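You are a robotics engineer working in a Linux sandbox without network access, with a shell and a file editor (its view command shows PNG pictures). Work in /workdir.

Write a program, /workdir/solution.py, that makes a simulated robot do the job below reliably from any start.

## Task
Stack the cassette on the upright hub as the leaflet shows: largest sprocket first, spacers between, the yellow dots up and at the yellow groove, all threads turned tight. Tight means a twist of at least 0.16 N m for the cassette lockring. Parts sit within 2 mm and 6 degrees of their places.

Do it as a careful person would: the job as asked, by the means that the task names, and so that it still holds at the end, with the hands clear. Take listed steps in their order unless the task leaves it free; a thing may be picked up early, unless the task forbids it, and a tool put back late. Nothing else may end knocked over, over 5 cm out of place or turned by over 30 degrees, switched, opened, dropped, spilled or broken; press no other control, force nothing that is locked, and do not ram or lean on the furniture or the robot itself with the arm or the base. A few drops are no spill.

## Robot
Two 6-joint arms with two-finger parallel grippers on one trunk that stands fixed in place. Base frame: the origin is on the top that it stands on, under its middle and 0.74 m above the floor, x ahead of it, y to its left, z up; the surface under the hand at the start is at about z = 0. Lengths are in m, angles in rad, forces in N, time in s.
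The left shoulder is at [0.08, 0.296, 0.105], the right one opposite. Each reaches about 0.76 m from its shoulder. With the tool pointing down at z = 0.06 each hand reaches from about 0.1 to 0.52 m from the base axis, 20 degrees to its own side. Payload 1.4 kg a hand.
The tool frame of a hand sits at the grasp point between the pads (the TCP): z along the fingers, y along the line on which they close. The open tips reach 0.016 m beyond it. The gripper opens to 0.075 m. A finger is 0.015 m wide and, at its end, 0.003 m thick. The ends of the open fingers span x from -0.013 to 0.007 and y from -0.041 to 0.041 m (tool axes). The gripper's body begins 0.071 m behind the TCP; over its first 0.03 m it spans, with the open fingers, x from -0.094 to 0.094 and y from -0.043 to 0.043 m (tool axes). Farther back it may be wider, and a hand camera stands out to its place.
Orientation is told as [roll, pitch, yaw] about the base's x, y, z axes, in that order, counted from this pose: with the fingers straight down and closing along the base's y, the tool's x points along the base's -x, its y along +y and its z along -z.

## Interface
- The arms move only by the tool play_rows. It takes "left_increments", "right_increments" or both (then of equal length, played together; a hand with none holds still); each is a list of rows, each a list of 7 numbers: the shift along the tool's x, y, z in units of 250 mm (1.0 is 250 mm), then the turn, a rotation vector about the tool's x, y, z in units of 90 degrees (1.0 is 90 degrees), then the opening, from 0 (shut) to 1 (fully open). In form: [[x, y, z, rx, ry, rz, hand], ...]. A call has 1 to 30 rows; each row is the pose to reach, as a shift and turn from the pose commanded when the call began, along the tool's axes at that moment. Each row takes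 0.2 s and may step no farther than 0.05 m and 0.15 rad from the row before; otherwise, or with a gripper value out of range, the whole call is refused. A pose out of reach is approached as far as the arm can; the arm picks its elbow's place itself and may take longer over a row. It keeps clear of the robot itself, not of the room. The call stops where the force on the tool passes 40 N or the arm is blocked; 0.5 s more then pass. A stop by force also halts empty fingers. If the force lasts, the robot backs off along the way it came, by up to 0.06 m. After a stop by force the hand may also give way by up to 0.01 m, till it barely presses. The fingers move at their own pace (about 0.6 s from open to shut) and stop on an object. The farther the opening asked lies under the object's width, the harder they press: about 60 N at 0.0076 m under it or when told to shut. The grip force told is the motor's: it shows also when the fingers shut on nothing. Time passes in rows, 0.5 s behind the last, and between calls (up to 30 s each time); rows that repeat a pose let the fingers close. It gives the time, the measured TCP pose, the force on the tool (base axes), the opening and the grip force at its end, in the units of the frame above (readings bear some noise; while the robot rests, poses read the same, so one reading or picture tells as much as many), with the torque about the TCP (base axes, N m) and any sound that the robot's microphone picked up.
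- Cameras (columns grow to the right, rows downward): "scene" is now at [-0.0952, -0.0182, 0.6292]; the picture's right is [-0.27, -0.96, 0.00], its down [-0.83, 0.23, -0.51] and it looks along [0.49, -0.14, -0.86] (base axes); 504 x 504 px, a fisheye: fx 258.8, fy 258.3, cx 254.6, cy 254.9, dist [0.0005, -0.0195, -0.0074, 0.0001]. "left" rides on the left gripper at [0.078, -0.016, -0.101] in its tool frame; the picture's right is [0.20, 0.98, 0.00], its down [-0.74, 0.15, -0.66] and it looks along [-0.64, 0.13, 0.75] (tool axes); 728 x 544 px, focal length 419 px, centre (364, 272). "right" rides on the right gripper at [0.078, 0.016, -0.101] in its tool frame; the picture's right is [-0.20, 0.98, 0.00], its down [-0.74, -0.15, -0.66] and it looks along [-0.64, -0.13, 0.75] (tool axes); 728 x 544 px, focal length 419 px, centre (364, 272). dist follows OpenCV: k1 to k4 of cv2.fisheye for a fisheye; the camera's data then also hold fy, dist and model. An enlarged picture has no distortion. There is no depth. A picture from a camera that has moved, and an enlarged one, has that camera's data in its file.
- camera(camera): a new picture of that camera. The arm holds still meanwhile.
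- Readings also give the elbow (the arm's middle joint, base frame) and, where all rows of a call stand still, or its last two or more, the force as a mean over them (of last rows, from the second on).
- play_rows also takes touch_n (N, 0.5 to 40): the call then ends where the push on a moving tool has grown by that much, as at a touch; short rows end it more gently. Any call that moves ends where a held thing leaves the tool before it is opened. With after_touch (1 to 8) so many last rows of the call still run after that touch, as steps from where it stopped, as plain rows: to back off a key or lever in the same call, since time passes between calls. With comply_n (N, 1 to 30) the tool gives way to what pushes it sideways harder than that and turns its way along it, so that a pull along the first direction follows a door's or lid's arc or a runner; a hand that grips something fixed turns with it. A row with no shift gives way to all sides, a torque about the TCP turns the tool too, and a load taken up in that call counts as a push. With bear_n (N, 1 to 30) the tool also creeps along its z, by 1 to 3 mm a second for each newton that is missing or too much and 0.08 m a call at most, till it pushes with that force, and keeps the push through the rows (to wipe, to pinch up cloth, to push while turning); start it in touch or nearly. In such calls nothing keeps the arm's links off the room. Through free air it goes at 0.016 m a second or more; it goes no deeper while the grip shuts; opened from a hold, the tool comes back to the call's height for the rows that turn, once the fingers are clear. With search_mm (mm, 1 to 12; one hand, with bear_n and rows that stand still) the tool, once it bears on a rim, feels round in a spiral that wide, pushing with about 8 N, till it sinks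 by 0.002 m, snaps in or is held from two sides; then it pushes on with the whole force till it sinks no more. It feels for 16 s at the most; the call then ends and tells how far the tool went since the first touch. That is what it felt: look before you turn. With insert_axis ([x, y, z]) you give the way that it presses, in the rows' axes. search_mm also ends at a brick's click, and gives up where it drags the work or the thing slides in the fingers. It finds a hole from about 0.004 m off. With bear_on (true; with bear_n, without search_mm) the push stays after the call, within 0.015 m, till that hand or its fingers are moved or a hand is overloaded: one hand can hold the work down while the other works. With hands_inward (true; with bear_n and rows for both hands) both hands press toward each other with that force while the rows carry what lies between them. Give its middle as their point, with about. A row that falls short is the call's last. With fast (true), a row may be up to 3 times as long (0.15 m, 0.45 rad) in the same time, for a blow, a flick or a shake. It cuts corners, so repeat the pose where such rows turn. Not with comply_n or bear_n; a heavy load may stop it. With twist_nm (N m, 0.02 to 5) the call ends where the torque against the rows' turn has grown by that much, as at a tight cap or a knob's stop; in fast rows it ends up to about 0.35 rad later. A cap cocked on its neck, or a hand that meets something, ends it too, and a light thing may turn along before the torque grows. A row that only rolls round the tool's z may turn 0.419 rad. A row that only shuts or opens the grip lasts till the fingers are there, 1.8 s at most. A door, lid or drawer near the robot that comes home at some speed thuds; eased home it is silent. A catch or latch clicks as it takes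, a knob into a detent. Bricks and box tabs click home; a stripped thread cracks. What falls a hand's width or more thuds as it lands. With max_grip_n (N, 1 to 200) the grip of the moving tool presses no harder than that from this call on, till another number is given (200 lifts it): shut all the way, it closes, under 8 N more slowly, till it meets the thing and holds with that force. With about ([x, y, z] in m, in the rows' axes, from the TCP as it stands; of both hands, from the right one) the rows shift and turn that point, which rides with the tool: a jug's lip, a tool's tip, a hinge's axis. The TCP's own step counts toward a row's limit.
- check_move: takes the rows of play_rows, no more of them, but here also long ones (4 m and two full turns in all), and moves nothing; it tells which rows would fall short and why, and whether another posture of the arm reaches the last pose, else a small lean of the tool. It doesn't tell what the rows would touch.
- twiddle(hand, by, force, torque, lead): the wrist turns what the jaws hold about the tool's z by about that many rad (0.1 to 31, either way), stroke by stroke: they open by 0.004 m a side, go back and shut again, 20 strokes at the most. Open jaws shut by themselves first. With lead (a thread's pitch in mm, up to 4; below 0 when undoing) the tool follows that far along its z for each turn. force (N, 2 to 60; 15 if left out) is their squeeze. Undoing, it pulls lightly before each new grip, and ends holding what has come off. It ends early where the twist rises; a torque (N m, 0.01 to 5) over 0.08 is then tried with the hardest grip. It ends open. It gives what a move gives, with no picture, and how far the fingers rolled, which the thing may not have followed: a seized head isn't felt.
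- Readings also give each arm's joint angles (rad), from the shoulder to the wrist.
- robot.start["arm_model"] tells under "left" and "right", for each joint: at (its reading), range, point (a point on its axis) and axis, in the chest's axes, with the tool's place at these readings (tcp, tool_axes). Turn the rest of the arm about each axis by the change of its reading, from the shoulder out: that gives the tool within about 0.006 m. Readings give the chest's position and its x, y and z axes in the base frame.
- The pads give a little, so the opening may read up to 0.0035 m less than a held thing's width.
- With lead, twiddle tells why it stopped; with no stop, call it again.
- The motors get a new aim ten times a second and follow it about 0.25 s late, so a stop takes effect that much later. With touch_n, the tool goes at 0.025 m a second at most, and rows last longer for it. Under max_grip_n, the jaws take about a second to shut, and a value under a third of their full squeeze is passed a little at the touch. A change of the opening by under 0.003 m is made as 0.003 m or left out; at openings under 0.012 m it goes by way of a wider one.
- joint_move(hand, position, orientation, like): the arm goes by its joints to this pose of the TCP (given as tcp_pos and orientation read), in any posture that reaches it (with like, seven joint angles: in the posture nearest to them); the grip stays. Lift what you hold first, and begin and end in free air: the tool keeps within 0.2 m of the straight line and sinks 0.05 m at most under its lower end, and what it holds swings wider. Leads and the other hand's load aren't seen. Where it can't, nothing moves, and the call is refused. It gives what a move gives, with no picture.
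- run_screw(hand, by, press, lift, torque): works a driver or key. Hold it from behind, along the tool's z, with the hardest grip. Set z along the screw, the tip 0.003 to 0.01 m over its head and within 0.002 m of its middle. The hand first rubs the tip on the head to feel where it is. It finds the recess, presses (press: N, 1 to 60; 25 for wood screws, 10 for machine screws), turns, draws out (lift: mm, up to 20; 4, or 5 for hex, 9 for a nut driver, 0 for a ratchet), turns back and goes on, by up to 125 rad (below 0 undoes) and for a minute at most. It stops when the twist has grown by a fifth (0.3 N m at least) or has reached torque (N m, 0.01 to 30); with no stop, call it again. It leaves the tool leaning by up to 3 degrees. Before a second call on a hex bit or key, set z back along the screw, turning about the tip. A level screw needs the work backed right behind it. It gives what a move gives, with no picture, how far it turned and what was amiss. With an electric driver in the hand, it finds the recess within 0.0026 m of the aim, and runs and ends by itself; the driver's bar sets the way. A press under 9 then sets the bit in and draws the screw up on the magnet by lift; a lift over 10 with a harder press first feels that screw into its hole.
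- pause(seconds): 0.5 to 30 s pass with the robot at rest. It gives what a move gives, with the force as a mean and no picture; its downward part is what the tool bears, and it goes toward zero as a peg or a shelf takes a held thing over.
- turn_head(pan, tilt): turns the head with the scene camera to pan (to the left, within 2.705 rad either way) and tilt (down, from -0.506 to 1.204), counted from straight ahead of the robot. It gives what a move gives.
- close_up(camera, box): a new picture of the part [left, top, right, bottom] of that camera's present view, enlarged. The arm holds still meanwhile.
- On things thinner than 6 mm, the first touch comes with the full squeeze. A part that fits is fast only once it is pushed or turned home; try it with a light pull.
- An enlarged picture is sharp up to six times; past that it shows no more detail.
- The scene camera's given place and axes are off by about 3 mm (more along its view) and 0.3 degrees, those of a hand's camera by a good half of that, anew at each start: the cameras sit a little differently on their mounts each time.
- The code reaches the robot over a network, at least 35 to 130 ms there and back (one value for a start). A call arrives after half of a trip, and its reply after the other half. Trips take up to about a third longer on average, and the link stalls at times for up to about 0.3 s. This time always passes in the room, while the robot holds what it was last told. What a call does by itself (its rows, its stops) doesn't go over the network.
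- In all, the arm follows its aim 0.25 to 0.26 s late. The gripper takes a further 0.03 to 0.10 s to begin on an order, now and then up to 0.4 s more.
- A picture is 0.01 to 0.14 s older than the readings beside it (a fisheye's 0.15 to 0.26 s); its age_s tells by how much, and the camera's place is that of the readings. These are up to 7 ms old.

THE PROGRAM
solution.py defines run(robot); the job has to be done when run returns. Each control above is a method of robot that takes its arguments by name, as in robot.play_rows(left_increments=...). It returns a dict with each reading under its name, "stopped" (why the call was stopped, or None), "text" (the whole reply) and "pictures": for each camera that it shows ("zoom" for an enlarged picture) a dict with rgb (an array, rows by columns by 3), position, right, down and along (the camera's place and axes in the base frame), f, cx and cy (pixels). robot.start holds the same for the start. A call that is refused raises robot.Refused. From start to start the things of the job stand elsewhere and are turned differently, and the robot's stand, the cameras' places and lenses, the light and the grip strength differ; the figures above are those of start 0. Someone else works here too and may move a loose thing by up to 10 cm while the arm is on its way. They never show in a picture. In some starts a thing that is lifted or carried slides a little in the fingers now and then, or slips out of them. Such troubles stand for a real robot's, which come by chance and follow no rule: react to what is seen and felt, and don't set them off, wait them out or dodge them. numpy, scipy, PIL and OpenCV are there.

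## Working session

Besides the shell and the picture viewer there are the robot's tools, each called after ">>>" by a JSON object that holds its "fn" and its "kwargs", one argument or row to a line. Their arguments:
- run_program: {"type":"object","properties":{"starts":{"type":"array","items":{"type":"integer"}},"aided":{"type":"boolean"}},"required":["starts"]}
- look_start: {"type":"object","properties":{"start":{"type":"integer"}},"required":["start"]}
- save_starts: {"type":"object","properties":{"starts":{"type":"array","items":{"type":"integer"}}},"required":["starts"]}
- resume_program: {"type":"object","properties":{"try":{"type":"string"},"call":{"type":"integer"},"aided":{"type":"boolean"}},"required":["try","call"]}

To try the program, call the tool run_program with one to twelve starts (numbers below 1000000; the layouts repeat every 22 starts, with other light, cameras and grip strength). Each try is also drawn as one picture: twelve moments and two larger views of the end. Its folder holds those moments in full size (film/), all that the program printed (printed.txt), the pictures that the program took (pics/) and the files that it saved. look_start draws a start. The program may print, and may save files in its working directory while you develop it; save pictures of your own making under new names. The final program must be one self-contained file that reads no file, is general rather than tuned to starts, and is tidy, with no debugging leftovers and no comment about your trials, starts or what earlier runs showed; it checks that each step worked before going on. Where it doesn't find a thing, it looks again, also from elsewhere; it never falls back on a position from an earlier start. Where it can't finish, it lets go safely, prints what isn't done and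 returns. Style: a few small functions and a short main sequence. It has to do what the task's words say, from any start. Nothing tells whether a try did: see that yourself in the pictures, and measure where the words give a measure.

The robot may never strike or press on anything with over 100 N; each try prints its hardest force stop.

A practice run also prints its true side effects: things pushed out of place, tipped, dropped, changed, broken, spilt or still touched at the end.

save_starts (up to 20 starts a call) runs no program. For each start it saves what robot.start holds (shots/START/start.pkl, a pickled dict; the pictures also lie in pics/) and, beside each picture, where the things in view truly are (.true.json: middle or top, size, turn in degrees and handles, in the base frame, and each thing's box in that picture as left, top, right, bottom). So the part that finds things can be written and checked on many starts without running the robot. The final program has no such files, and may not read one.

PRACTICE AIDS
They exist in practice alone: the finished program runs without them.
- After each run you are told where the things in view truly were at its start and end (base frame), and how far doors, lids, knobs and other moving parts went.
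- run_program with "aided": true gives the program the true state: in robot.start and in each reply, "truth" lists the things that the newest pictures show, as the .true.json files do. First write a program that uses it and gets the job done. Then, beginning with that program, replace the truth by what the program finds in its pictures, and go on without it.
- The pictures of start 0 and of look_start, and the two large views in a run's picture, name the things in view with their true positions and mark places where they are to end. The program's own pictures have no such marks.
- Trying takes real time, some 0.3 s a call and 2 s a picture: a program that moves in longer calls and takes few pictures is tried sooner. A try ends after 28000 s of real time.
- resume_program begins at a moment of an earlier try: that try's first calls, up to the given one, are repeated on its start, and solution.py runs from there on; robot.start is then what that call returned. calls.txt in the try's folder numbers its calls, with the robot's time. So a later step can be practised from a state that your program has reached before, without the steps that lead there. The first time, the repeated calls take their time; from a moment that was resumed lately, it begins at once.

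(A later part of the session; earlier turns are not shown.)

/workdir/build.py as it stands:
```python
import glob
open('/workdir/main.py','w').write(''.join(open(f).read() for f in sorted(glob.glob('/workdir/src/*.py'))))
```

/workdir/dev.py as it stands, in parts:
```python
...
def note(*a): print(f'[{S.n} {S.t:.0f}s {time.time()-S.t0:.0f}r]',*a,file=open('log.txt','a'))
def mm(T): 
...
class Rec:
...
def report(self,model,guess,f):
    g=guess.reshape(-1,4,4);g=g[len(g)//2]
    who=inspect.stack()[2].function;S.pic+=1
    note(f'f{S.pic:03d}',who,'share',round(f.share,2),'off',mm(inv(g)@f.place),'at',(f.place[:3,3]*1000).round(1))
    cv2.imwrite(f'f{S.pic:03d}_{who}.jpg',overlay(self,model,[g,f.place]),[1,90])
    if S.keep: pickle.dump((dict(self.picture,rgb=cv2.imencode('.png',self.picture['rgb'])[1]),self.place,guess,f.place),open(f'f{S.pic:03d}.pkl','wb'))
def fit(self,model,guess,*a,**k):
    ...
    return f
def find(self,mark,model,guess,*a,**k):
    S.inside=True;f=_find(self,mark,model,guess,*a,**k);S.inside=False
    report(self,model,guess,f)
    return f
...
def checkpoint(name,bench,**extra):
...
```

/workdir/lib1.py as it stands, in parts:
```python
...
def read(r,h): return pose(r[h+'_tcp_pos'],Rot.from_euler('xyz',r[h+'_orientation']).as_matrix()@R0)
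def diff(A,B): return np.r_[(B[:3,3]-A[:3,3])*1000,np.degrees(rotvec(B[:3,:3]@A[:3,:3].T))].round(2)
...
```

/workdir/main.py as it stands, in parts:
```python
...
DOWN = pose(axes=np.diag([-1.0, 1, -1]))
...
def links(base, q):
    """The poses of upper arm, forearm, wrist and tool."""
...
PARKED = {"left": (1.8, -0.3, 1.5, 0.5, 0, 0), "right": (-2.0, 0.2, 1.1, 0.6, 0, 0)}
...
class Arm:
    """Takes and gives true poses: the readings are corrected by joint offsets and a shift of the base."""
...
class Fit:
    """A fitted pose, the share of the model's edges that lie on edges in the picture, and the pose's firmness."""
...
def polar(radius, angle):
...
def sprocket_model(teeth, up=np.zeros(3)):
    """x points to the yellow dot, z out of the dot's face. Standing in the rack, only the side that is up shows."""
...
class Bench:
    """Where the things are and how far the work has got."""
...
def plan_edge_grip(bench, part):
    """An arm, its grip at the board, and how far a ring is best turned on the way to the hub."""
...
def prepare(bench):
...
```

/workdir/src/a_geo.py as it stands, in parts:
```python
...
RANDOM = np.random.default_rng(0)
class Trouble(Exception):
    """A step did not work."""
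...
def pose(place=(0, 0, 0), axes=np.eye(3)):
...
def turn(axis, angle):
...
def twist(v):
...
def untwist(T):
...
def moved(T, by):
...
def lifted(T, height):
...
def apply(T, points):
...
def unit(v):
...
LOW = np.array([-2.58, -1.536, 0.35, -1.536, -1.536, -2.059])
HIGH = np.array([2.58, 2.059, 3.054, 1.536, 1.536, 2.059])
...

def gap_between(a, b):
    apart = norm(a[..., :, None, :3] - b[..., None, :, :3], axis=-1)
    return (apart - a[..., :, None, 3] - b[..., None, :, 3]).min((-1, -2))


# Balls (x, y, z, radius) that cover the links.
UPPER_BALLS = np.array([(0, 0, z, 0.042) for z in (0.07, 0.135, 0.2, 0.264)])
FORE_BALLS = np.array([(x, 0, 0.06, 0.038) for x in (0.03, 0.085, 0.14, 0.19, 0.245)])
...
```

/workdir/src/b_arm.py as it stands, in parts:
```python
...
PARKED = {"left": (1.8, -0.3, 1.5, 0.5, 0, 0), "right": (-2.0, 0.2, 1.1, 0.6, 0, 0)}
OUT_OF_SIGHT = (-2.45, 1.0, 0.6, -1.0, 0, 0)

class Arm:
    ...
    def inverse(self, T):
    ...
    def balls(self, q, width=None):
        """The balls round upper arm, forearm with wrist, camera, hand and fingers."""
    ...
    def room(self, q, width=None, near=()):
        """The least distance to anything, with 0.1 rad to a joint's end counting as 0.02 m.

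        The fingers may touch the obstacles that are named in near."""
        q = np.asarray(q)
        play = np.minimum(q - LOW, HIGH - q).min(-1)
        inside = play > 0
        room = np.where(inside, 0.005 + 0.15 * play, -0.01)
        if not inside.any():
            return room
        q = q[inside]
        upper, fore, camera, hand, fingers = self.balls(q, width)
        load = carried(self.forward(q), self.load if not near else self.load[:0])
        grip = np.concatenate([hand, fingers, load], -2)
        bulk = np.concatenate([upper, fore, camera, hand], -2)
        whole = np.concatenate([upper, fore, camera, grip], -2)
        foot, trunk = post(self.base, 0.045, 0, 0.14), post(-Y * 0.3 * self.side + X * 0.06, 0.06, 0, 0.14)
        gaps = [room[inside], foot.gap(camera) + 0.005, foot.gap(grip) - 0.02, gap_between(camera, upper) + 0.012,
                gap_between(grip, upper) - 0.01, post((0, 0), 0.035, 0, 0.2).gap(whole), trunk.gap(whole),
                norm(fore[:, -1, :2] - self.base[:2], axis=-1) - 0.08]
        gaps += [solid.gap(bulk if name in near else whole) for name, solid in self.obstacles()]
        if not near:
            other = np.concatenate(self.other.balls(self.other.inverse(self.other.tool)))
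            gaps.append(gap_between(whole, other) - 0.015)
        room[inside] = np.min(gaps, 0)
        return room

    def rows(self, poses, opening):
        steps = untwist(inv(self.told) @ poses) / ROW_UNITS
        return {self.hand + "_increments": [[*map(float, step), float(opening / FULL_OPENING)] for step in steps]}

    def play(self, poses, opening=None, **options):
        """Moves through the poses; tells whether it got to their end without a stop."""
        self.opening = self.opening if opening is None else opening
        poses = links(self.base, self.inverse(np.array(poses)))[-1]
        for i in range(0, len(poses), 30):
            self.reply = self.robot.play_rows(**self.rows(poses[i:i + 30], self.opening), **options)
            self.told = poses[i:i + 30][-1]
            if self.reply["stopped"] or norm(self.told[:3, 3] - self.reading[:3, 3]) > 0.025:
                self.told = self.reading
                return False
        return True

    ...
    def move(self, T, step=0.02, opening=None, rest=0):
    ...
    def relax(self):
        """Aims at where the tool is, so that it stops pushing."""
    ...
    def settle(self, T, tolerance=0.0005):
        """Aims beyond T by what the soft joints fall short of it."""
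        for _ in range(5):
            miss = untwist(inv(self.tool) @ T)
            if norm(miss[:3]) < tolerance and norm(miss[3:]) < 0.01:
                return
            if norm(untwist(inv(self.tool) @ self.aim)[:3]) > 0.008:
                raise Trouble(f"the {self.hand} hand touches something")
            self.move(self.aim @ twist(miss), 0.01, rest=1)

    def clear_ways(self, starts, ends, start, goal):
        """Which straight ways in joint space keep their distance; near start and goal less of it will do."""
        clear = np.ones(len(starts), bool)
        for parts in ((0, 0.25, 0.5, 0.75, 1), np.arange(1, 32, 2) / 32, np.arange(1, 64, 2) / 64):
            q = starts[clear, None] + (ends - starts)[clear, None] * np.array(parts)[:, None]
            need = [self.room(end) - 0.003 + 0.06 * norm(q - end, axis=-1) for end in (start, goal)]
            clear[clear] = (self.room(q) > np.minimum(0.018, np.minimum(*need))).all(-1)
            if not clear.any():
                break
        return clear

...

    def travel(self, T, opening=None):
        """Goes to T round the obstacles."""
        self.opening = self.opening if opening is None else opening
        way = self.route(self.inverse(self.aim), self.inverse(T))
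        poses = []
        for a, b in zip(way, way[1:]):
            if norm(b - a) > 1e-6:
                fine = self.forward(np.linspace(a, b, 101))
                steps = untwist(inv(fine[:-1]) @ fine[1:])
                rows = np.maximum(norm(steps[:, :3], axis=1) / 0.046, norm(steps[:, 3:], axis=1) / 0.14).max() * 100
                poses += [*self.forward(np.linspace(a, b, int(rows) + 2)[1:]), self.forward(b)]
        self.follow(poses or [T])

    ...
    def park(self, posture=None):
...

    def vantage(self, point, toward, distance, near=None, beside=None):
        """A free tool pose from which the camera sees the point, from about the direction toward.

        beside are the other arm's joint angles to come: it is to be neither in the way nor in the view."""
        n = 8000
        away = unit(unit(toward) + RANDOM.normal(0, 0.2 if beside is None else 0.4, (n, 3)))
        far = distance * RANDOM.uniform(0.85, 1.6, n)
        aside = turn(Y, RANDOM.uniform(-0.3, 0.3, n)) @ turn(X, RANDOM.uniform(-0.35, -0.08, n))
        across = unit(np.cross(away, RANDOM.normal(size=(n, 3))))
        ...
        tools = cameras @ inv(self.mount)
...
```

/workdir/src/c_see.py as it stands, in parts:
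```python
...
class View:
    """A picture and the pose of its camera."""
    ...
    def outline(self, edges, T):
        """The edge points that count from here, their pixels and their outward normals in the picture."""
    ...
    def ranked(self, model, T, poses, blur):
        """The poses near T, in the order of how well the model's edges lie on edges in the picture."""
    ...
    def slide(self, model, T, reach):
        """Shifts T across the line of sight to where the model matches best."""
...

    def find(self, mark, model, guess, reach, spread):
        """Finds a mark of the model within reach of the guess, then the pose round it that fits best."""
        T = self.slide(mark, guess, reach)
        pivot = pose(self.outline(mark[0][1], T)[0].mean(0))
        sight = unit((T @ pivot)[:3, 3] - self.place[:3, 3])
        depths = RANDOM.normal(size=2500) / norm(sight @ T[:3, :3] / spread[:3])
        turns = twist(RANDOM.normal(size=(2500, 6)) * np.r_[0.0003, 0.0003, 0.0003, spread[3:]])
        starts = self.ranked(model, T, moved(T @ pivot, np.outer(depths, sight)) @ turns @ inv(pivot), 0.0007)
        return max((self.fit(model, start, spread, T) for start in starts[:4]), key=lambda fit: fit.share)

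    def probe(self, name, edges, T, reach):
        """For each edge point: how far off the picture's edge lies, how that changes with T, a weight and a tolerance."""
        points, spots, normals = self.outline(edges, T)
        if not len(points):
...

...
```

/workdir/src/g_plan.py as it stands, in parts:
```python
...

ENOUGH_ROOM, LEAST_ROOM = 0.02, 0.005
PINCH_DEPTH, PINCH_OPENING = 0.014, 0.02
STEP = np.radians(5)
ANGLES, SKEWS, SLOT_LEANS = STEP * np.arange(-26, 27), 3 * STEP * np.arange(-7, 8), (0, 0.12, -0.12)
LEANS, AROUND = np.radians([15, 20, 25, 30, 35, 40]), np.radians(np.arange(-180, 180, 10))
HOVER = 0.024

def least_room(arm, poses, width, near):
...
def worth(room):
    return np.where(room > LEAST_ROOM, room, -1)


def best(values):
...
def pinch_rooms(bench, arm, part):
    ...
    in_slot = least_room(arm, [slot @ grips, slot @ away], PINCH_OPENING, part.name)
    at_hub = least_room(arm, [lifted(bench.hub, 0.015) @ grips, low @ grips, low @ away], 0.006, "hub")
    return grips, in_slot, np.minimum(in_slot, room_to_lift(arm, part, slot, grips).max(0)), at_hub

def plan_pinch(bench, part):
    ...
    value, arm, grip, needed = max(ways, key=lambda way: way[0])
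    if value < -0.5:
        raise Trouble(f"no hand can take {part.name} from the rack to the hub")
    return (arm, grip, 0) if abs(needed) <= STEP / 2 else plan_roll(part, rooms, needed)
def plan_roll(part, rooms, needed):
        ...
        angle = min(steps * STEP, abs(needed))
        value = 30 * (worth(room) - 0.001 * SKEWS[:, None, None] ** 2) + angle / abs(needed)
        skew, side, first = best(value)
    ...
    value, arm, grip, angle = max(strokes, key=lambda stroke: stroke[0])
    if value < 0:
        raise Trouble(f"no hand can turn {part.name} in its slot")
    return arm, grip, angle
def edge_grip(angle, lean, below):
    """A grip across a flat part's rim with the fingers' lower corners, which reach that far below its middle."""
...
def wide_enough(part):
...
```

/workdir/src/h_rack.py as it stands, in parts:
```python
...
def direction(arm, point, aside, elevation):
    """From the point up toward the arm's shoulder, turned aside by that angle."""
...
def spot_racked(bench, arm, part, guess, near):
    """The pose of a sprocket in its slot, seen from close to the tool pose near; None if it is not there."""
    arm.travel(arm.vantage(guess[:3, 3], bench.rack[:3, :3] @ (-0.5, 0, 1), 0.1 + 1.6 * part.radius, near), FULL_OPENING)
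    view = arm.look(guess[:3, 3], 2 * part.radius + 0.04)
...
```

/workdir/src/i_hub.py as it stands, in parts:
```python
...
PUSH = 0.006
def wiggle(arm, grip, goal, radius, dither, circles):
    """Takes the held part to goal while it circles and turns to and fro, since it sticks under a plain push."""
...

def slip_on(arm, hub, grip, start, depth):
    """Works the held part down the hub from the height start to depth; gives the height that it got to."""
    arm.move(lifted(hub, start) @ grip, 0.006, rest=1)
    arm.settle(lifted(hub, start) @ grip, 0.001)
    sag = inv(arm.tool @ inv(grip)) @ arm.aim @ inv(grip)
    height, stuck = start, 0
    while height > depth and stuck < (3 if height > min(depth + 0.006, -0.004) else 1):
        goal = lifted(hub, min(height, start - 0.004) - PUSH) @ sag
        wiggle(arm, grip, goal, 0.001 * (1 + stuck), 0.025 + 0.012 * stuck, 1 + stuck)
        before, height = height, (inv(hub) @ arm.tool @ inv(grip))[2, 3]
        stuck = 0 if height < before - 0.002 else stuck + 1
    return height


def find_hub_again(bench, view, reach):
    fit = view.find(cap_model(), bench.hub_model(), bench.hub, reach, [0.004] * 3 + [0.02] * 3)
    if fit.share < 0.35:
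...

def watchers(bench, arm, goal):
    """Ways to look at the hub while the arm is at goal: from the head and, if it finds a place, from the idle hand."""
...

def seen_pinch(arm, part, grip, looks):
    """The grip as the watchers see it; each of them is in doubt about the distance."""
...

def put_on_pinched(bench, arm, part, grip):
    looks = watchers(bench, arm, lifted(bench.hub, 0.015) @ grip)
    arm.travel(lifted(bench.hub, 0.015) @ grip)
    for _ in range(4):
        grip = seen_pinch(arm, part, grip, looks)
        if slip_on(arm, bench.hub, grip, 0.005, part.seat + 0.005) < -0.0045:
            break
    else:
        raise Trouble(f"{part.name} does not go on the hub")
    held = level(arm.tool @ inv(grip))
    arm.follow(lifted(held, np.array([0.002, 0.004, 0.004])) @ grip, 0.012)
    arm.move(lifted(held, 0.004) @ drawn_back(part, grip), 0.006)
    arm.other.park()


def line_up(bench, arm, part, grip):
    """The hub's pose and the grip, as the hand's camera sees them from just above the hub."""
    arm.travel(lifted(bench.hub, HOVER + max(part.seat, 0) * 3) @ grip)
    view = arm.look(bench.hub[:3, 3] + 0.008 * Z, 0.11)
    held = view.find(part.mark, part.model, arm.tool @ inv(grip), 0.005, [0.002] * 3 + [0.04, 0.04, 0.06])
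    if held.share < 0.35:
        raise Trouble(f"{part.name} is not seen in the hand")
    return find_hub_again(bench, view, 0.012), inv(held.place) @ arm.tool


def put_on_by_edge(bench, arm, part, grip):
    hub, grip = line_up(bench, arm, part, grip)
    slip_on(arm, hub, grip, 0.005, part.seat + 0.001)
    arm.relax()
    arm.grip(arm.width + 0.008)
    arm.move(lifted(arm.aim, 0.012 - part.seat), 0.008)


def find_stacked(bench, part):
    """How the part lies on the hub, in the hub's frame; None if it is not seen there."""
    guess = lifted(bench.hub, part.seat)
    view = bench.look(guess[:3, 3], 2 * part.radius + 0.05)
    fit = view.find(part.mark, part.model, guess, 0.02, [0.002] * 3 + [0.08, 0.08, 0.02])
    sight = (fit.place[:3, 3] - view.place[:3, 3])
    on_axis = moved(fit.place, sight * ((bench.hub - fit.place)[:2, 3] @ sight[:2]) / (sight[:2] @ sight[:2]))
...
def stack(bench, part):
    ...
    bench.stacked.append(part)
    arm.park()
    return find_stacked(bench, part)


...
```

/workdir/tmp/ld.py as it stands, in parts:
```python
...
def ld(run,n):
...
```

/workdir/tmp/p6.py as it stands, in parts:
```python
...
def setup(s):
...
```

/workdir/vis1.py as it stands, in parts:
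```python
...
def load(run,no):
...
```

View /workdir/tmp/a.png

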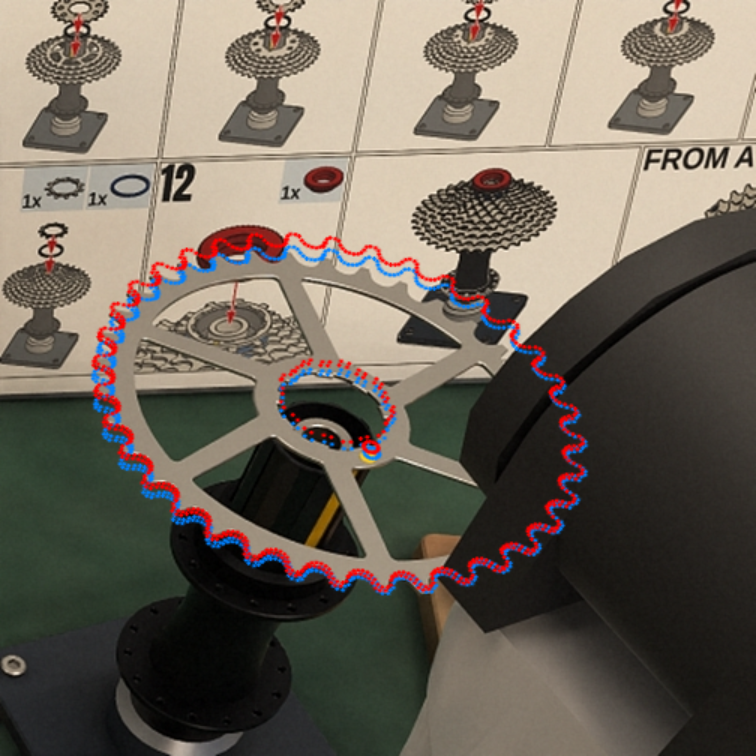

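```bash
cd /workdir; python3 - <<'E'
def sub(p,*pairs):
    s=open(p).read()
    for a,b in pairs:
        assert s.count(a)==1,(p,a,s.count(a))
        s=s.replace(a,b)
    open(p,'w').write(s)
open('tmp/ed.py','w').write('''def sub(p,*pairs):
    p='/workdir/'+p;s=open(p).read()
    for a,b in pairs:
        assert s.count(a)==1,(p,a,s.count(a))
        s=s.replace(a,b)
    open(p,'w').write(s)
def between(p,a,b,new):
    p='/workdir/'+p;s=open(p).read();i=s.index(a);j=s.index(b,i) if b else len(s)
    open(p,'w').write(s[:i]+new+s[j:])
''')
import sys;sys.path.insert(0,'tmp')
from ed import *
between('src/a_geo.py','def gap_between','# Balls','''def gap_between(a, b):
    gaps = [(norm(a[..., :3] - ball[..., None, :3], axis=-1) - a[..., 3] - ball[..., 3:]).min(-1)
            for ball in np.moveaxis(b, -2, 0)]
    return np.min(gaps, 0)


''')
sub('src/b_arm.py',
('''        """The least distance to anything, with 0.1 rad to a joint's end counting as 0.02 m.
''','''        """The least distance to anything, with 0.1 rad to a joint's end counting as 0.02 m.
'''),
('''        inside = play > 0
        room = np.where(inside, 0.005 + 0.15 * play, -0.01)
''','''        inside = np.minimum(q - LOW, HIGH + WRIST_SLACK - q).min(-1) > 0
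        room = np.where(inside, 0.005 + np.maximum(0.15 * play, 0.05 * play), -0.01)
'''),
('OUT_OF_SIGHT = (','WRIST_SLACK = np.array([0, 0, 0, 0.06, 0, 0])\nOUT_OF_SIGHT = ('),
('''    def rows(self''','''    def reachable(self, poses):
        """The joint angles for the poses; where the wrist can't bend that far, the tool leans outward."""
        for _ in range(6):
            q = self.inverse(poses)
            excess = np.maximum(q[:, 3] - HIGH[3] + 0.004, 0)
            poses = pose(poses[:, :3, 3]) @ twist(np.c_[0 * q[:, :3], polar(excess / 2, q[:, 0] - np.pi / 2)]) @ pose(axes=poses[:, :3, :3])
        return q

    def rows(self'''),
('self.inverse(np.array(poses)))[-1]','self.reachable(np.array(poses)))[-1]'),
('''            if norm(untwist(inv(self.tool) @ self.aim)[:3]) > 0.008:''','''            if norm((self.tool - self.aim)[:3, 3] / (0.008, 0.008, 0.018)) > 1:'''),
)
between('src/b_arm.py','    def vantage(',None,'''    def vantage(self, point, toward, distance, spread=0.2, near=None):
        """A free tool pose from which the camera sees the point, from about the direction toward."""
        n = 6000
        away = unit(unit(toward) + RANDOM.normal(0, spread, (n, 3)))
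        far = distance * RANDOM.uniform(0.85, 1.5, n)
        aside = turn(Y, RANDOM.uniform(-0.3, 0.3, n)) @ turn(X, RANDOM.uniform(-0.35, -0.08, n))
        across = unit(np.cross(away, RANDOM.normal(size=(n, 3))))
        cameras = pose(point + away * far[:, None], np.stack([across, np.cross(across, away), -away], -1)) @ aside
        tools = cameras @ inv(self.mount)
        q = self.inverse(tools)
        room = self.room(q)
        near = self.inverse(self.aim if near is None else near)
        cost = norm(away - unit(toward), axis=1) + 0.5 * far / distance + 0.15 * norm(q - near, axis=1)
        sight = np.r_[point, 0] + np.c_[away * far[:, None], np.zeros(n)][:, None] * np.linspace(0.15, 1, 8)[:, None]
        other = np.concatenate(self.other.balls(self.other.inverse(self.other.tool))[:-1])
        cost += 40 * np.maximum(0.04 - room, 0) + 30 * np.maximum(0.05 - gap_between(sight, other), 0)
        if room[cost.argmin()] < 0.015:
            raise Trouble(f"the {self.hand} camera can't get there")
        return tools[cost.argmin()]
''')
sub('src/h_rack.py',("0.1 + 1.6 * part.radius, near)","0.1 + 1.6 * part.radius, near=near)"))
between('src/c_see.py','    def find(','    def probe','''    def find(self, mark, model, guess, reach, spread):
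        """Finds a mark of the model within reach of the guess, then the pose round it that fits best."""
        T = self.slide(mark, guess, reach)
        sight, starts = unit(T[:3, 3] - self.place[:3, 3]), T[None]
        for size, pinned in ((1, mark), (0.3, model)):
            pivots = pose(RANDOM.choice(self.outline(pinned[0][1], T)[0], 2000))
            depths = size * RANDOM.normal(size=2000) / norm(sight @ T[:3, :3] / spread[:3])
            turns = twist(RANDOM.normal(size=(2000, 6)) * np.r_[0.0003, 0.0003, 0.0003, size * np.array(spread[3:])])
            tries = moved(RANDOM.choice(starts, 2000) @ pivots, np.outer(depths, sight)) @ turns @ inv(pivots)
            starts = self.ranked(model, T, tries, 0.0007)[:40]
        return max((self.fit(model, start, spread, T) for start in starts[:3]), key=lambda fit: fit.share)

''')
sub('src/g_plan.py',
('    return np.where(room > LEAST_ROOM, room, -1)','    return room + 30 * np.minimum(room - LEAST_ROOM, 0)'),
('ENOUGH_ROOM, LEAST_ROOM = 0.02, 0.005','ENOUGH_ROOM, LEAST_ROOM, WORTHLESS = 0.02, 0.005, -0.11'),
('HOVER = 0.024','HOVER, HIGH_HOVER = 0.024, 0.04'),
('[lifted(bench.hub, 0.015) @ grips, low @ grips','[lifted(bench.hub, HIGH_HOVER) @ grips, low @ grips'),
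('''    if value < -0.5:
        raise Trouble(f"no hand can take {part.name} from the rack''','''    if value < WORTHLESS:
        raise Trouble(f"no hand can take {part.name} from the rack'''),
('''    if value < -0.5:
        raise Trouble(f"no hand can take {part.name} from the board''','''    if value < WORTHLESS:
        raise Trouble(f"no hand can take {part.name} from the board'''),
("value = 30 * (worth(room) - 0.001 * SKEWS[:, None, None] ** 2) + angle / abs(needed)","value = worth(room) - 0.001 * SKEWS[:, None, None] ** 2 + 0.03 * angle / abs(needed)"),
("    if value < 0:\n","    if value < WORTHLESS:\n"),
)
open('src/g_plan.py','a').write('''

def plan_strokes(bench, part):
    """An arm and its grips along the longest clockwise way that a hand can go round the hub."""
    ways = []
    for arm in bench.arms:
        x, y, _ = apply(inv(bench.hub), arm.base[None])[0]
        steps = np.arange(49)
        grips = edge_grip(np.arctan2(-y, -x) + STEP * (24 - steps), LEANS[:, None], 0.001)
        room = least_room(arm, [lifted(bench.hub, height) @ grips for height in (0.03, part.seat)], wide_enough(part), "hub")
        length = steps - np.maximum.accumulate(np.where(room > 0.012, -1, steps), 1)
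        lean, last = best(length - 60 * LEANS[:, None] ** 2 * (length > 0))
        ways.append((arm, grips[lean, last + 1 - length[lean, last]:last + 1]))
    arm, grips = max(ways, key=lambda way: len(way[1]))
    if len(grips) < 6:
        raise Trouble(f"no hand can turn {part.name}")
    return arm, grips
''')
between('src/i_hub.py','def slip_on','def find_hub_again','''def slip_on(arm, hub, grip, start, depth):
    """Works the held part down the hub from the height start to depth; gives the height that it got to.

    The joints' friction makes the tool lag, so the lag is taken up on the way down to start."""
    for above in (0.009, 0.005, 0.002, 0):
        arm.move(arm.aim @ inv(arm.tool) @ lifted(hub, start + above) @ grip, 0.006, rest=1)
    lag = arm.aim @ inv(arm.tool)
    height, stuck = start, 0
    while height > depth and stuck < (3 if -0.004 > height > depth + 0.006 else 1 + (height > -0.004)):
        wiggle(arm, grip, lag @ lifted(hub, height - PUSH), 0.001 * (1 + stuck), 0.025 + 0.012 * stuck, 1 + stuck)
        before, height = height, (inv(hub) @ arm.tool @ inv(grip))[2, 3]
        stuck = 0 if height < before - 0.002 else stuck + 1
    return height


''')
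between('src/i_hub.py','def watchers','def seen_pinch','''def watchers(bench, idle):
    """Ways to look at the hub: from the head and, if it finds a place for that, from the idle hand."""
    top = bench.hub[:3, 3]
    try:
        idle.travel(idle.vantage(top, direction(idle, top, 0, 0.85), 0.3, 0.35))
        error = bench.hub @ inv(find_hub_again(bench, idle.look(top - 0.02 * Z, 0.17), 0.012))
    except Trouble:
        idle.park()
        return [bench.look]

    def look(point, size):
        view = idle.look(point, size)
        return View(view.picture, error @ view.place)
    return [bench.look, look]


''')
between('src/i_hub.py','def put_on_pinched','    held = level','''def put_on_pinched(bench, arm, part, grip):
    arm.travel(lifted(bench.hub, HIGH_HOVER) @ grip)
    for _ in range(4):
        looks = watchers(bench, arm.other)
        arm.move(arm.aim @ inv(arm.tool) @ lifted(bench.hub, 0.02) @ grip, rest=1)
        grip = seen_pinch(arm, part, grip, looks)
        if slip_on(arm, bench.hub, grip, 0.003, part.seat + 0.005) < -0.0045:
            break
        arm.move(lifted(bench.hub, HIGH_HOVER) @ grip, 0.006)
    else:
        raise Trouble(f"{part.name} does not go on the hub")
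''')
between('src/i_hub.py','def line_up','def find_stacked','''def line_up(bench, arm, part, grip):
    """The hub's pose and the grip, as the hand's camera sees them from just above the hub."""
    view = arm.look(bench.hub[:3, 3] + 0.008 * Z, 0.11)
    held = view.find(part.mark, part.model, arm.tool @ inv(grip), 0.005, [0.002] * 3 + [0.04, 0.04, 0.06])
    if held.share < 0.35:
        raise Trouble(f"{part.name} is not seen in the hand")
    return find_hub_again(bench, view, 0.012), inv(held.place) @ arm.tool


def put_on_by_edge(bench, arm, part, grip):
    arm.travel(lifted(bench.hub, HOVER) @ grip)
    for _ in range(4):
        hub, grip = line_up(bench, arm, part, grip)
        if slip_on(arm, hub, grip, 0.003, part.seat + 0.001) < max(-0.0045, part.seat + 0.001):
            break
        arm.move(lifted(bench.hub, HOVER) @ grip, 0.006)
    else:
        raise Trouble(f"{part.name} does not go on the hub")
    arm.relax()
    arm.grip(arm.width + 0.008)
    arm.move(lifted(arm.aim, 0.012 - part.seat), 0.008)


''')
sub('dev.py',("self.place,guess,f.place),open","self.place,guess,f.place),open"))
E
python3 build.py; cd tmp; cat > d1.py <<'E'
from ck import *
v,g,f=ld('032_start16',12);m=sprocket_model(36)
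for k in range(8):
    t=time.time();r=v.find(m,m,g,0.012,[0.003]*3+[0.05,0.05,0.03]);print(round(r.share,2),mm(inv(g)@r.place),time.time()-t)
v,g,f=ld('031_start16',28);m=sprocket_model(28)
for k in range(4):
    t=time.time();r=v.find(m,m,g,0.012,[0.003]*3+[0.05,0.05,0.03]);print(round(r.share,2),mm(inv(g)@r.place),time.time()-t)
E
python3 d1.py
```

```text
0.54 [ 1.6 -3.1  1.1] [-4.7  0.8 -0.4] 0.4677770137786865
0.54 [ 1.6 -3.1  1.1] [-4.7  0.8 -0.4] 0.41796135902404785
0.54 [ 1.6 -3.1  1.1] [-4.7  0.8 -0.4] 0.42186832427978516
0.54 [ 1.6 -3.1  1.1] [-4.7  0.8 -0.4] 0.41836094856262207
0.54 [ 1.6 -3.1  1.1] [-4.7  0.8 -0.4] 0.40580248832702637
0.54 [ 1.6 -3.1  1.1] [-4.7  0.8 -0.4] 0.4040257930755615
0.54 [ 1.6 -3.1  1.1] [-4.7  0.8 -0.4] 0.4121816158294678
0.54 [ 1.6 -3.1  1.1] [-4.7  0.8 -0.4] 0.3964567184448242
0.3 [ 0.3 -3.5 -0.5] [-4.5  1.3 -0.2] 0.30857062339782715
0.3 [ 0.3 -3.5 -0.5] [-4.5  1.3 -0.2] 0.319749116897583
0.3 [ 0.4 -3.5 -0.5] [-4.5  1.3 -0.2] 0.3201746940612793
0.3 [ 0.3 -3.5 -0.5] [-4.5  1.3 -0.2] 0.3225135803222656
```

```bash
cd /workdir; cat > tmp/dry.py <<'E'
"""dry run of the motion planning: python3 tmp/dry.py j4deg layouts..."""
import sys; sys.path.insert(0,'/workdir/tmp')
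from p6 import *
import main,traceback,glob,os
class Dummy:
    def __init__(s,*a): s.place=pose([0,0,.6]);s.picture=None
    def find(s,mark,model,guess,*a,**k): return Fit(guess,0.9,np.eye(6)*1e8) 
    def at_height(s,T,h): return T
def prep(s,j4):
    f=sorted(glob.glob(f'/workdir/runs/*_start{s}/ck_0.pkl'))
    b=setup(s)
    if f:
        try: o=pickle.load(open(f[-1],'rb'))[2];b.clutter=o.clutter
        except Exception: pass
    for a in b.arms:
        a.error[3]=np.radians(j4);a.told=links(a.base,np.array(PARKED[a.hand]))[-1];T=a.told@DOWN
        b.robot.r[a.hand+'_tcp_pos']=T[:3,3];b.robot.r[a.hand+'_orientation']=Rotation.from_matrix(T[:3,:3]).as_euler('xyz')
    for a in b.arms: a.reply=b.robot.r
    return b
if __name__=='__main__':
  j4=float(sys.argv[1]);out=[]
  main.Arm.look=lambda *a,**k:Dummy();main.Bench.look=lambda *a,**k:Dummy()
  main.seen_pinch=lambda arm,part,grip,looks:(out.append('H') if len(looks)==1 else 0,grip)[1]
  main.find_stacked=lambda b,p:lifted(np.eye(4),p.seat)
  _roll=main.roll_in_slot
  def roll(arm,*a): out.append('~');return _roll(arm,*a)
  main.roll_in_slot=roll
  _grip=main.Arm.grip
  def grip(self,opening,**k):
    _grip(self,opening,**k)
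    if opening==0: self.reply[self.hand+'_gripper_width']=cur[0];self.opening=cur[0]
    elif 0: pass
  main.Arm.grip=grip
  for nm in ('put_on_pinched','put_on_by_edge'):
    def w(f):
        def g(b,arm,*a): out.append(arm.hand[0]);return f(b,arm,*a)
        return g
    setattr(main,nm,w(getattr(main,nm)))
  for s in map(int,sys.argv[2:] or range(22)):
    t=time.time();del out[:]
    _V=main.View;b=prep(s,j4)
    for part in b.parts:
        cur=[0.0012 if part.peg is None else 2*part.radius-0.001];out.append(' ')
        try:
            if part is b.parts[-1]:
                arm,grips=plan_strokes(b,part);out.append(f'lock {arm.hand[0]} {5*(len(grips)-1)} lean{np.degrees(np.arccos(-grips[0][2,2])):.0f}');plan_edge_grip(b,part)
            else: stack(b,part)
        except Trouble as e:
            out.append(f'[{part.name}: {e} @{[x.name for x in traceback.extract_tb(e.__traceback__)][2:]}]')
            if part in b.racked: b.racked.remove(part)
            if part not in b.stacked: b.stacked.append(part)
            for a in b.arms:
                a.load=a.load[:0];a.told=links(a.base,np.array(PARKED[a.hand]))[-1];T=a.told@DOWN
                b.robot.r[a.hand+'_tcp_pos']=T[:3,3];b.robot.r[a.hand+'_orientation']=Rotation.from_matrix(T[:3,:3]).as_euler('xyz')
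            for a in b.arms: a.reply=b.robot.r
    print(s,''.join(out),f'rows {b.robot.rows} {time.time()-t:.0f}s',flush=True)
E
export OMP_NUM_THREADS=1 OPENBLAS_NUM_THREADS=1; (python3 tmp/dry.py 0 0 1 2 3 4 5 6 7 8 9 10 > tmp/o1.txt 2>&1 & python3 tmp/dry.py 0 11 12 13 14 15 16 17 18 19 20 21 > tmp/o2.txt 2>&1; wait); cat tmp/o1.txt tmp/o2.txt
```

```text
0  l r l r l r l r l r l r l r r r l r r lock l 100 lean20 rows 3353 36s
/workdir/main.py:271: UserWarning: Gimbal lock detected. Setting third angle to zero since it is not possible to uniquely determine all angles.
  if not self.play(poses, opening, **options):
1  ~r r ~r r l[the 28 tooth sprocket: the right arm finds no free way @['g', 'put_on_pinched', 'park', 'travel', 'route']] r l[the 24 tooth sprocket: the right arm finds no free way @['g', 'put_on_pinched', 'park', 'travel', 'route']] r ~l r ~l r ~l r r r r r r lock r 110 lean20 rows 3440 32s
2  ~r[the 36 tooth sprocket: the right arm finds no free way @['park', 'travel', 'route']] l l r l r l r l r l r l r r r r r r lock l 110 lean25 rows 3388 38s
3  ~~r r ~~r r l r l r l r l r l r r r r r r lock l 100 lean25 rows 3567 30s
4  ~~~r r ~l r ~l r l r l r l r l r r r r r r lock r 110 lean20 rows 3465 28s
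5  ~l[the 36 tooth sprocket: the left arm finds no free way @['park', 'travel', 'route']] r ~l r l r l r l r l r l r l r r r r lock r 110 lean20 rows 3290 26s
6  l[the 36 tooth sprocket: the right arm finds no free way @['g', 'put_on_pinched', 'park', 'travel', 'route']] r ~~r r l r l r l r l r l r r r r r r lock r 110 lean20 rows 3269 27s
7  ~l r ~l r ~l r ~l r ~l r ~l r ~l r r r r r r lock r 110 lean20 rows 3490 30s
8  ~l r ~l r ~l r l r l r ~l r r r r r r r r lock r 110 lean20 rows 3398 28s
9  l[the 36 tooth sprocket: the left arm finds no free way @['park', 'travel', 'route']] l l l l r l r l r l r l r l r l r l lock l 110 lean20 rows 3390 34s
10  ~r r ~l r ~l r l r ~l r ~l r ~l r r r r r r lock r 110 lean20 rows 3496 25s
11  ~~r r ~~r r l r l r ~l r ~l r l r r r r r r lock l 100 lean25 rows 3672 32s
12  l r ~l r l r l r l r l r l r r r r r r lock r 110 lean20 rows 3350 27s
13  ~r r l r l r l r l r l r l r l r r r r lock r 110 lean20 rows 3316 28s
14  ~l r ~l r l r l r l r l r l r r r r r r lock r 110 lean20 rows 3340 29s
/workdir/main.py:271: UserWarning: Gimbal lock detected. Setting third angle to zero since it is not possible to uniquely determine all angles.
  if not self.play(poses, opening, **options):
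15  ~~r r ~~r r ~~r r ~l r ~l r ~l r ~l r r r r r r lock l 100 lean25 rows 3931 36s
16  r r r r r r r r ~~l[the 21 tooth sprocket: the right arm finds no free way @['g', 'put_on_pinched', 'park', 'travel', 'route']] r ~~l r ~~l r r r r r r lock r 110 lean20 rows 3426 31s
17  l r ~l r ~l r l r l r l r ~l r r r l r r lock l 110 lean25 rows 3452 28s
18  ~r r r r ~l r ~l r ~l r ~l r ~l r r r r r r lock r 110 lean20 rows 3498 26s
19  ~l r ~l r l r l r l r l r l r r r r r r lock r 110 lean20 rows 3337 27s
20  l r ~l r l r l r l r l r l r l r l r r lock l 110 lean25 rows 3411 28s
21  ~l r ~r[the 32 tooth sprocket: the right arm finds no free way @['park', 'travel', 'route']] r ~l r l r l r r r r r r r r r r lock r 110 lean20 rows 3431 28s
```

```bash
cd /workdir; python3 - <<'E'
import sys;sys.path.insert(0,'tmp')
from ed import *
between('src/b_arm.py','    def clear_ways','    def travel','''    def clear_ways(self, starts, ends, tight):
        """Which straight ways in joint space keep their distance; near the tight places less of it will do."""
        clear = np.ones(len(starts), bool)
        for parts in ((0.25, 0.5, 0.75, 1), np.arange(1, 32, 2) / 32, np.arange(1, 64, 2) / 64):
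            q = starts[clear, None] + (ends - starts)[clear, None] * np.array(parts)[:, None]
            need = np.min([room - 0.003 + 0.04 * norm(q - place, axis=-1) for place, room in tight], 0)
            clear[clear] = (self.room(q) > np.minimum(0.018, need)).all(-1)
            if not clear.any():
                break
        return clear

    def route(self, start, goal):
        """Grows ways from both ends till two of them can be joined."""
        tight, trees = [(end, self.room(end)) for end in (start, goal)], ([[start]], [[goal]])
        tried = np.zeros((0, 0), bool)
        for _ in range(25):
            tips = [np.array([way[-1] for way in tree]) for tree in trees]
            lengths = [np.array([norm(np.diff(way, axis=0), axis=1).sum() for way in tree]) for tree in trees]
            cost = np.add.outer(*lengths) + norm(tips[0][:, None] - tips[1], axis=-1)
            tried = np.pad(tried, [(0, now - before) for now, before in zip(cost.shape, tried.shape)])
            cost = np.where(tried, np.inf, cost * RANDOM.uniform(1, 1.3, cost.shape))
            i, j = np.unravel_index(np.argsort(cost, None)[:80], cost.shape)
            tried[i, j] = True
            for k in np.flatnonzero(self.clear_ways(tips[0][i], tips[1][j], tight)):
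                return trees[0][i[k]] + trees[1][j[k]][::-1]
            for tree, own, far in zip(trees, tips, (goal, start)):
                parents, spread = RANDOM.integers(len(tree), size=60), RANDOM.uniform(0.1, 0.7, (60, 1))
                vias = own[parents] + RANDOM.uniform(0, 0.4, (60, 1)) * (far - own[parents])
                vias += spread * (RANDOM.normal(size=(60, 6)) - [0, 0.7, 0, 0, 0, 0])
                tree += [tree[parents[k]] + [vias[k]] for k in np.flatnonzero(self.clear_ways(own[parents], vias, tight))]
        raise Trouble(f"the {self.hand} arm finds no free way")

''')
sub('src/i_hub.py',("0.006)\n    arm.other.park()\n","0.006)\n"),("    arm.park()\n","    arm.park()\n    arm.other.park()\n"))
E
python3 build.py; export OMP_NUM_THREADS=1 OPENBLAS_NUM_THREADS=1; (python3 -W ignore tmp/dry.py 0 1 2 5 6 > tmp/o1.txt 2>&1 & python3 -W ignore tmp/dry.py 0 9 16 21 4 > tmp/o2.txt 2>&1; wait); cat tmp/o1.txt tmp/o2.txt
```

```text
1  ~r r ~r r l r l r ~l r ~l r ~l r r r r r r lock r 110 lean20 rows 3619 33s
2  ~r l l r l r l r l r l r l r r r r r r lock l 110 lean25 rows 3497 45s
5  ~l r ~l r l r l r l r l r l r l r r r r lock r 110 lean20 rows 3355 24s
6  l r ~~r r l r l r l r l r l r r r r r r lock r 110 lean20 rows 3374 23s
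9  l l l l l r l r l r l r l r l r l r l lock l 110 lean20 rows 3513 40s
16  r r r r r r r r ~~l r ~~l r ~~l r r r r r r lock r 110 lean20 rows 3518 33s
21  ~l r ~r r ~l r l r l r r r r r r r r r r lock r 110 lean20 rows 3467 24s
4  ~~~r r ~l r ~l r l r l r l r l r r r r r r lock r 110 lean20 rows 3466 25s
```

```bash
cd /workdir; cat > tmp/sum.sh <<'E'
for r in /workdir/runs/$1*; do echo == $(basename $r) $(grep -c STACKED $r/log.txt) stacked; grep -h "STACKED" $r/log.txt | python3 -c "
import sys,re
o=[]
for l in sys.stdin:
    v=re.findall(r'\[([^\]]*)\]',l)
    if len(v)<3: o.append('None');continue
    p=list(map(float,v[1].split()));a=list(map(float,v[2].split()));o.append(f'{p[2]:.1f}/{(a[0]**2+a[1]**2)**.5:.0f}')
print(' '.join(o))"; grep -h "TROUBLE\|mem\|!!" $r/log.txt | cut -c1-160; done
E
cat > solution.py <<'E'
import sys; sys.path.insert(0,'/workdir')
from dev import *
import resource,traceback
def run(robot):
    robot=Rec(robot)
    bench=Bench(robot);prepare(bench)
    try:
        for i,part in enumerate(bench.parts[:-1]):
            checkpoint(str(i),bench)
            r=stack(bench,part)
            if r is None or abs(r[2,3]-part.seat)>0.004: break
    except Trouble as e: note('TROUBLE',e,[x.name for x in traceback.extract_tb(e.__traceback__)][2:])
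    checkpoint('end',bench)
    note('mem',resource.getrusage(0).ru_maxrss//1024,'cpu',time.process_time())
E
```

```text
(no output)
```

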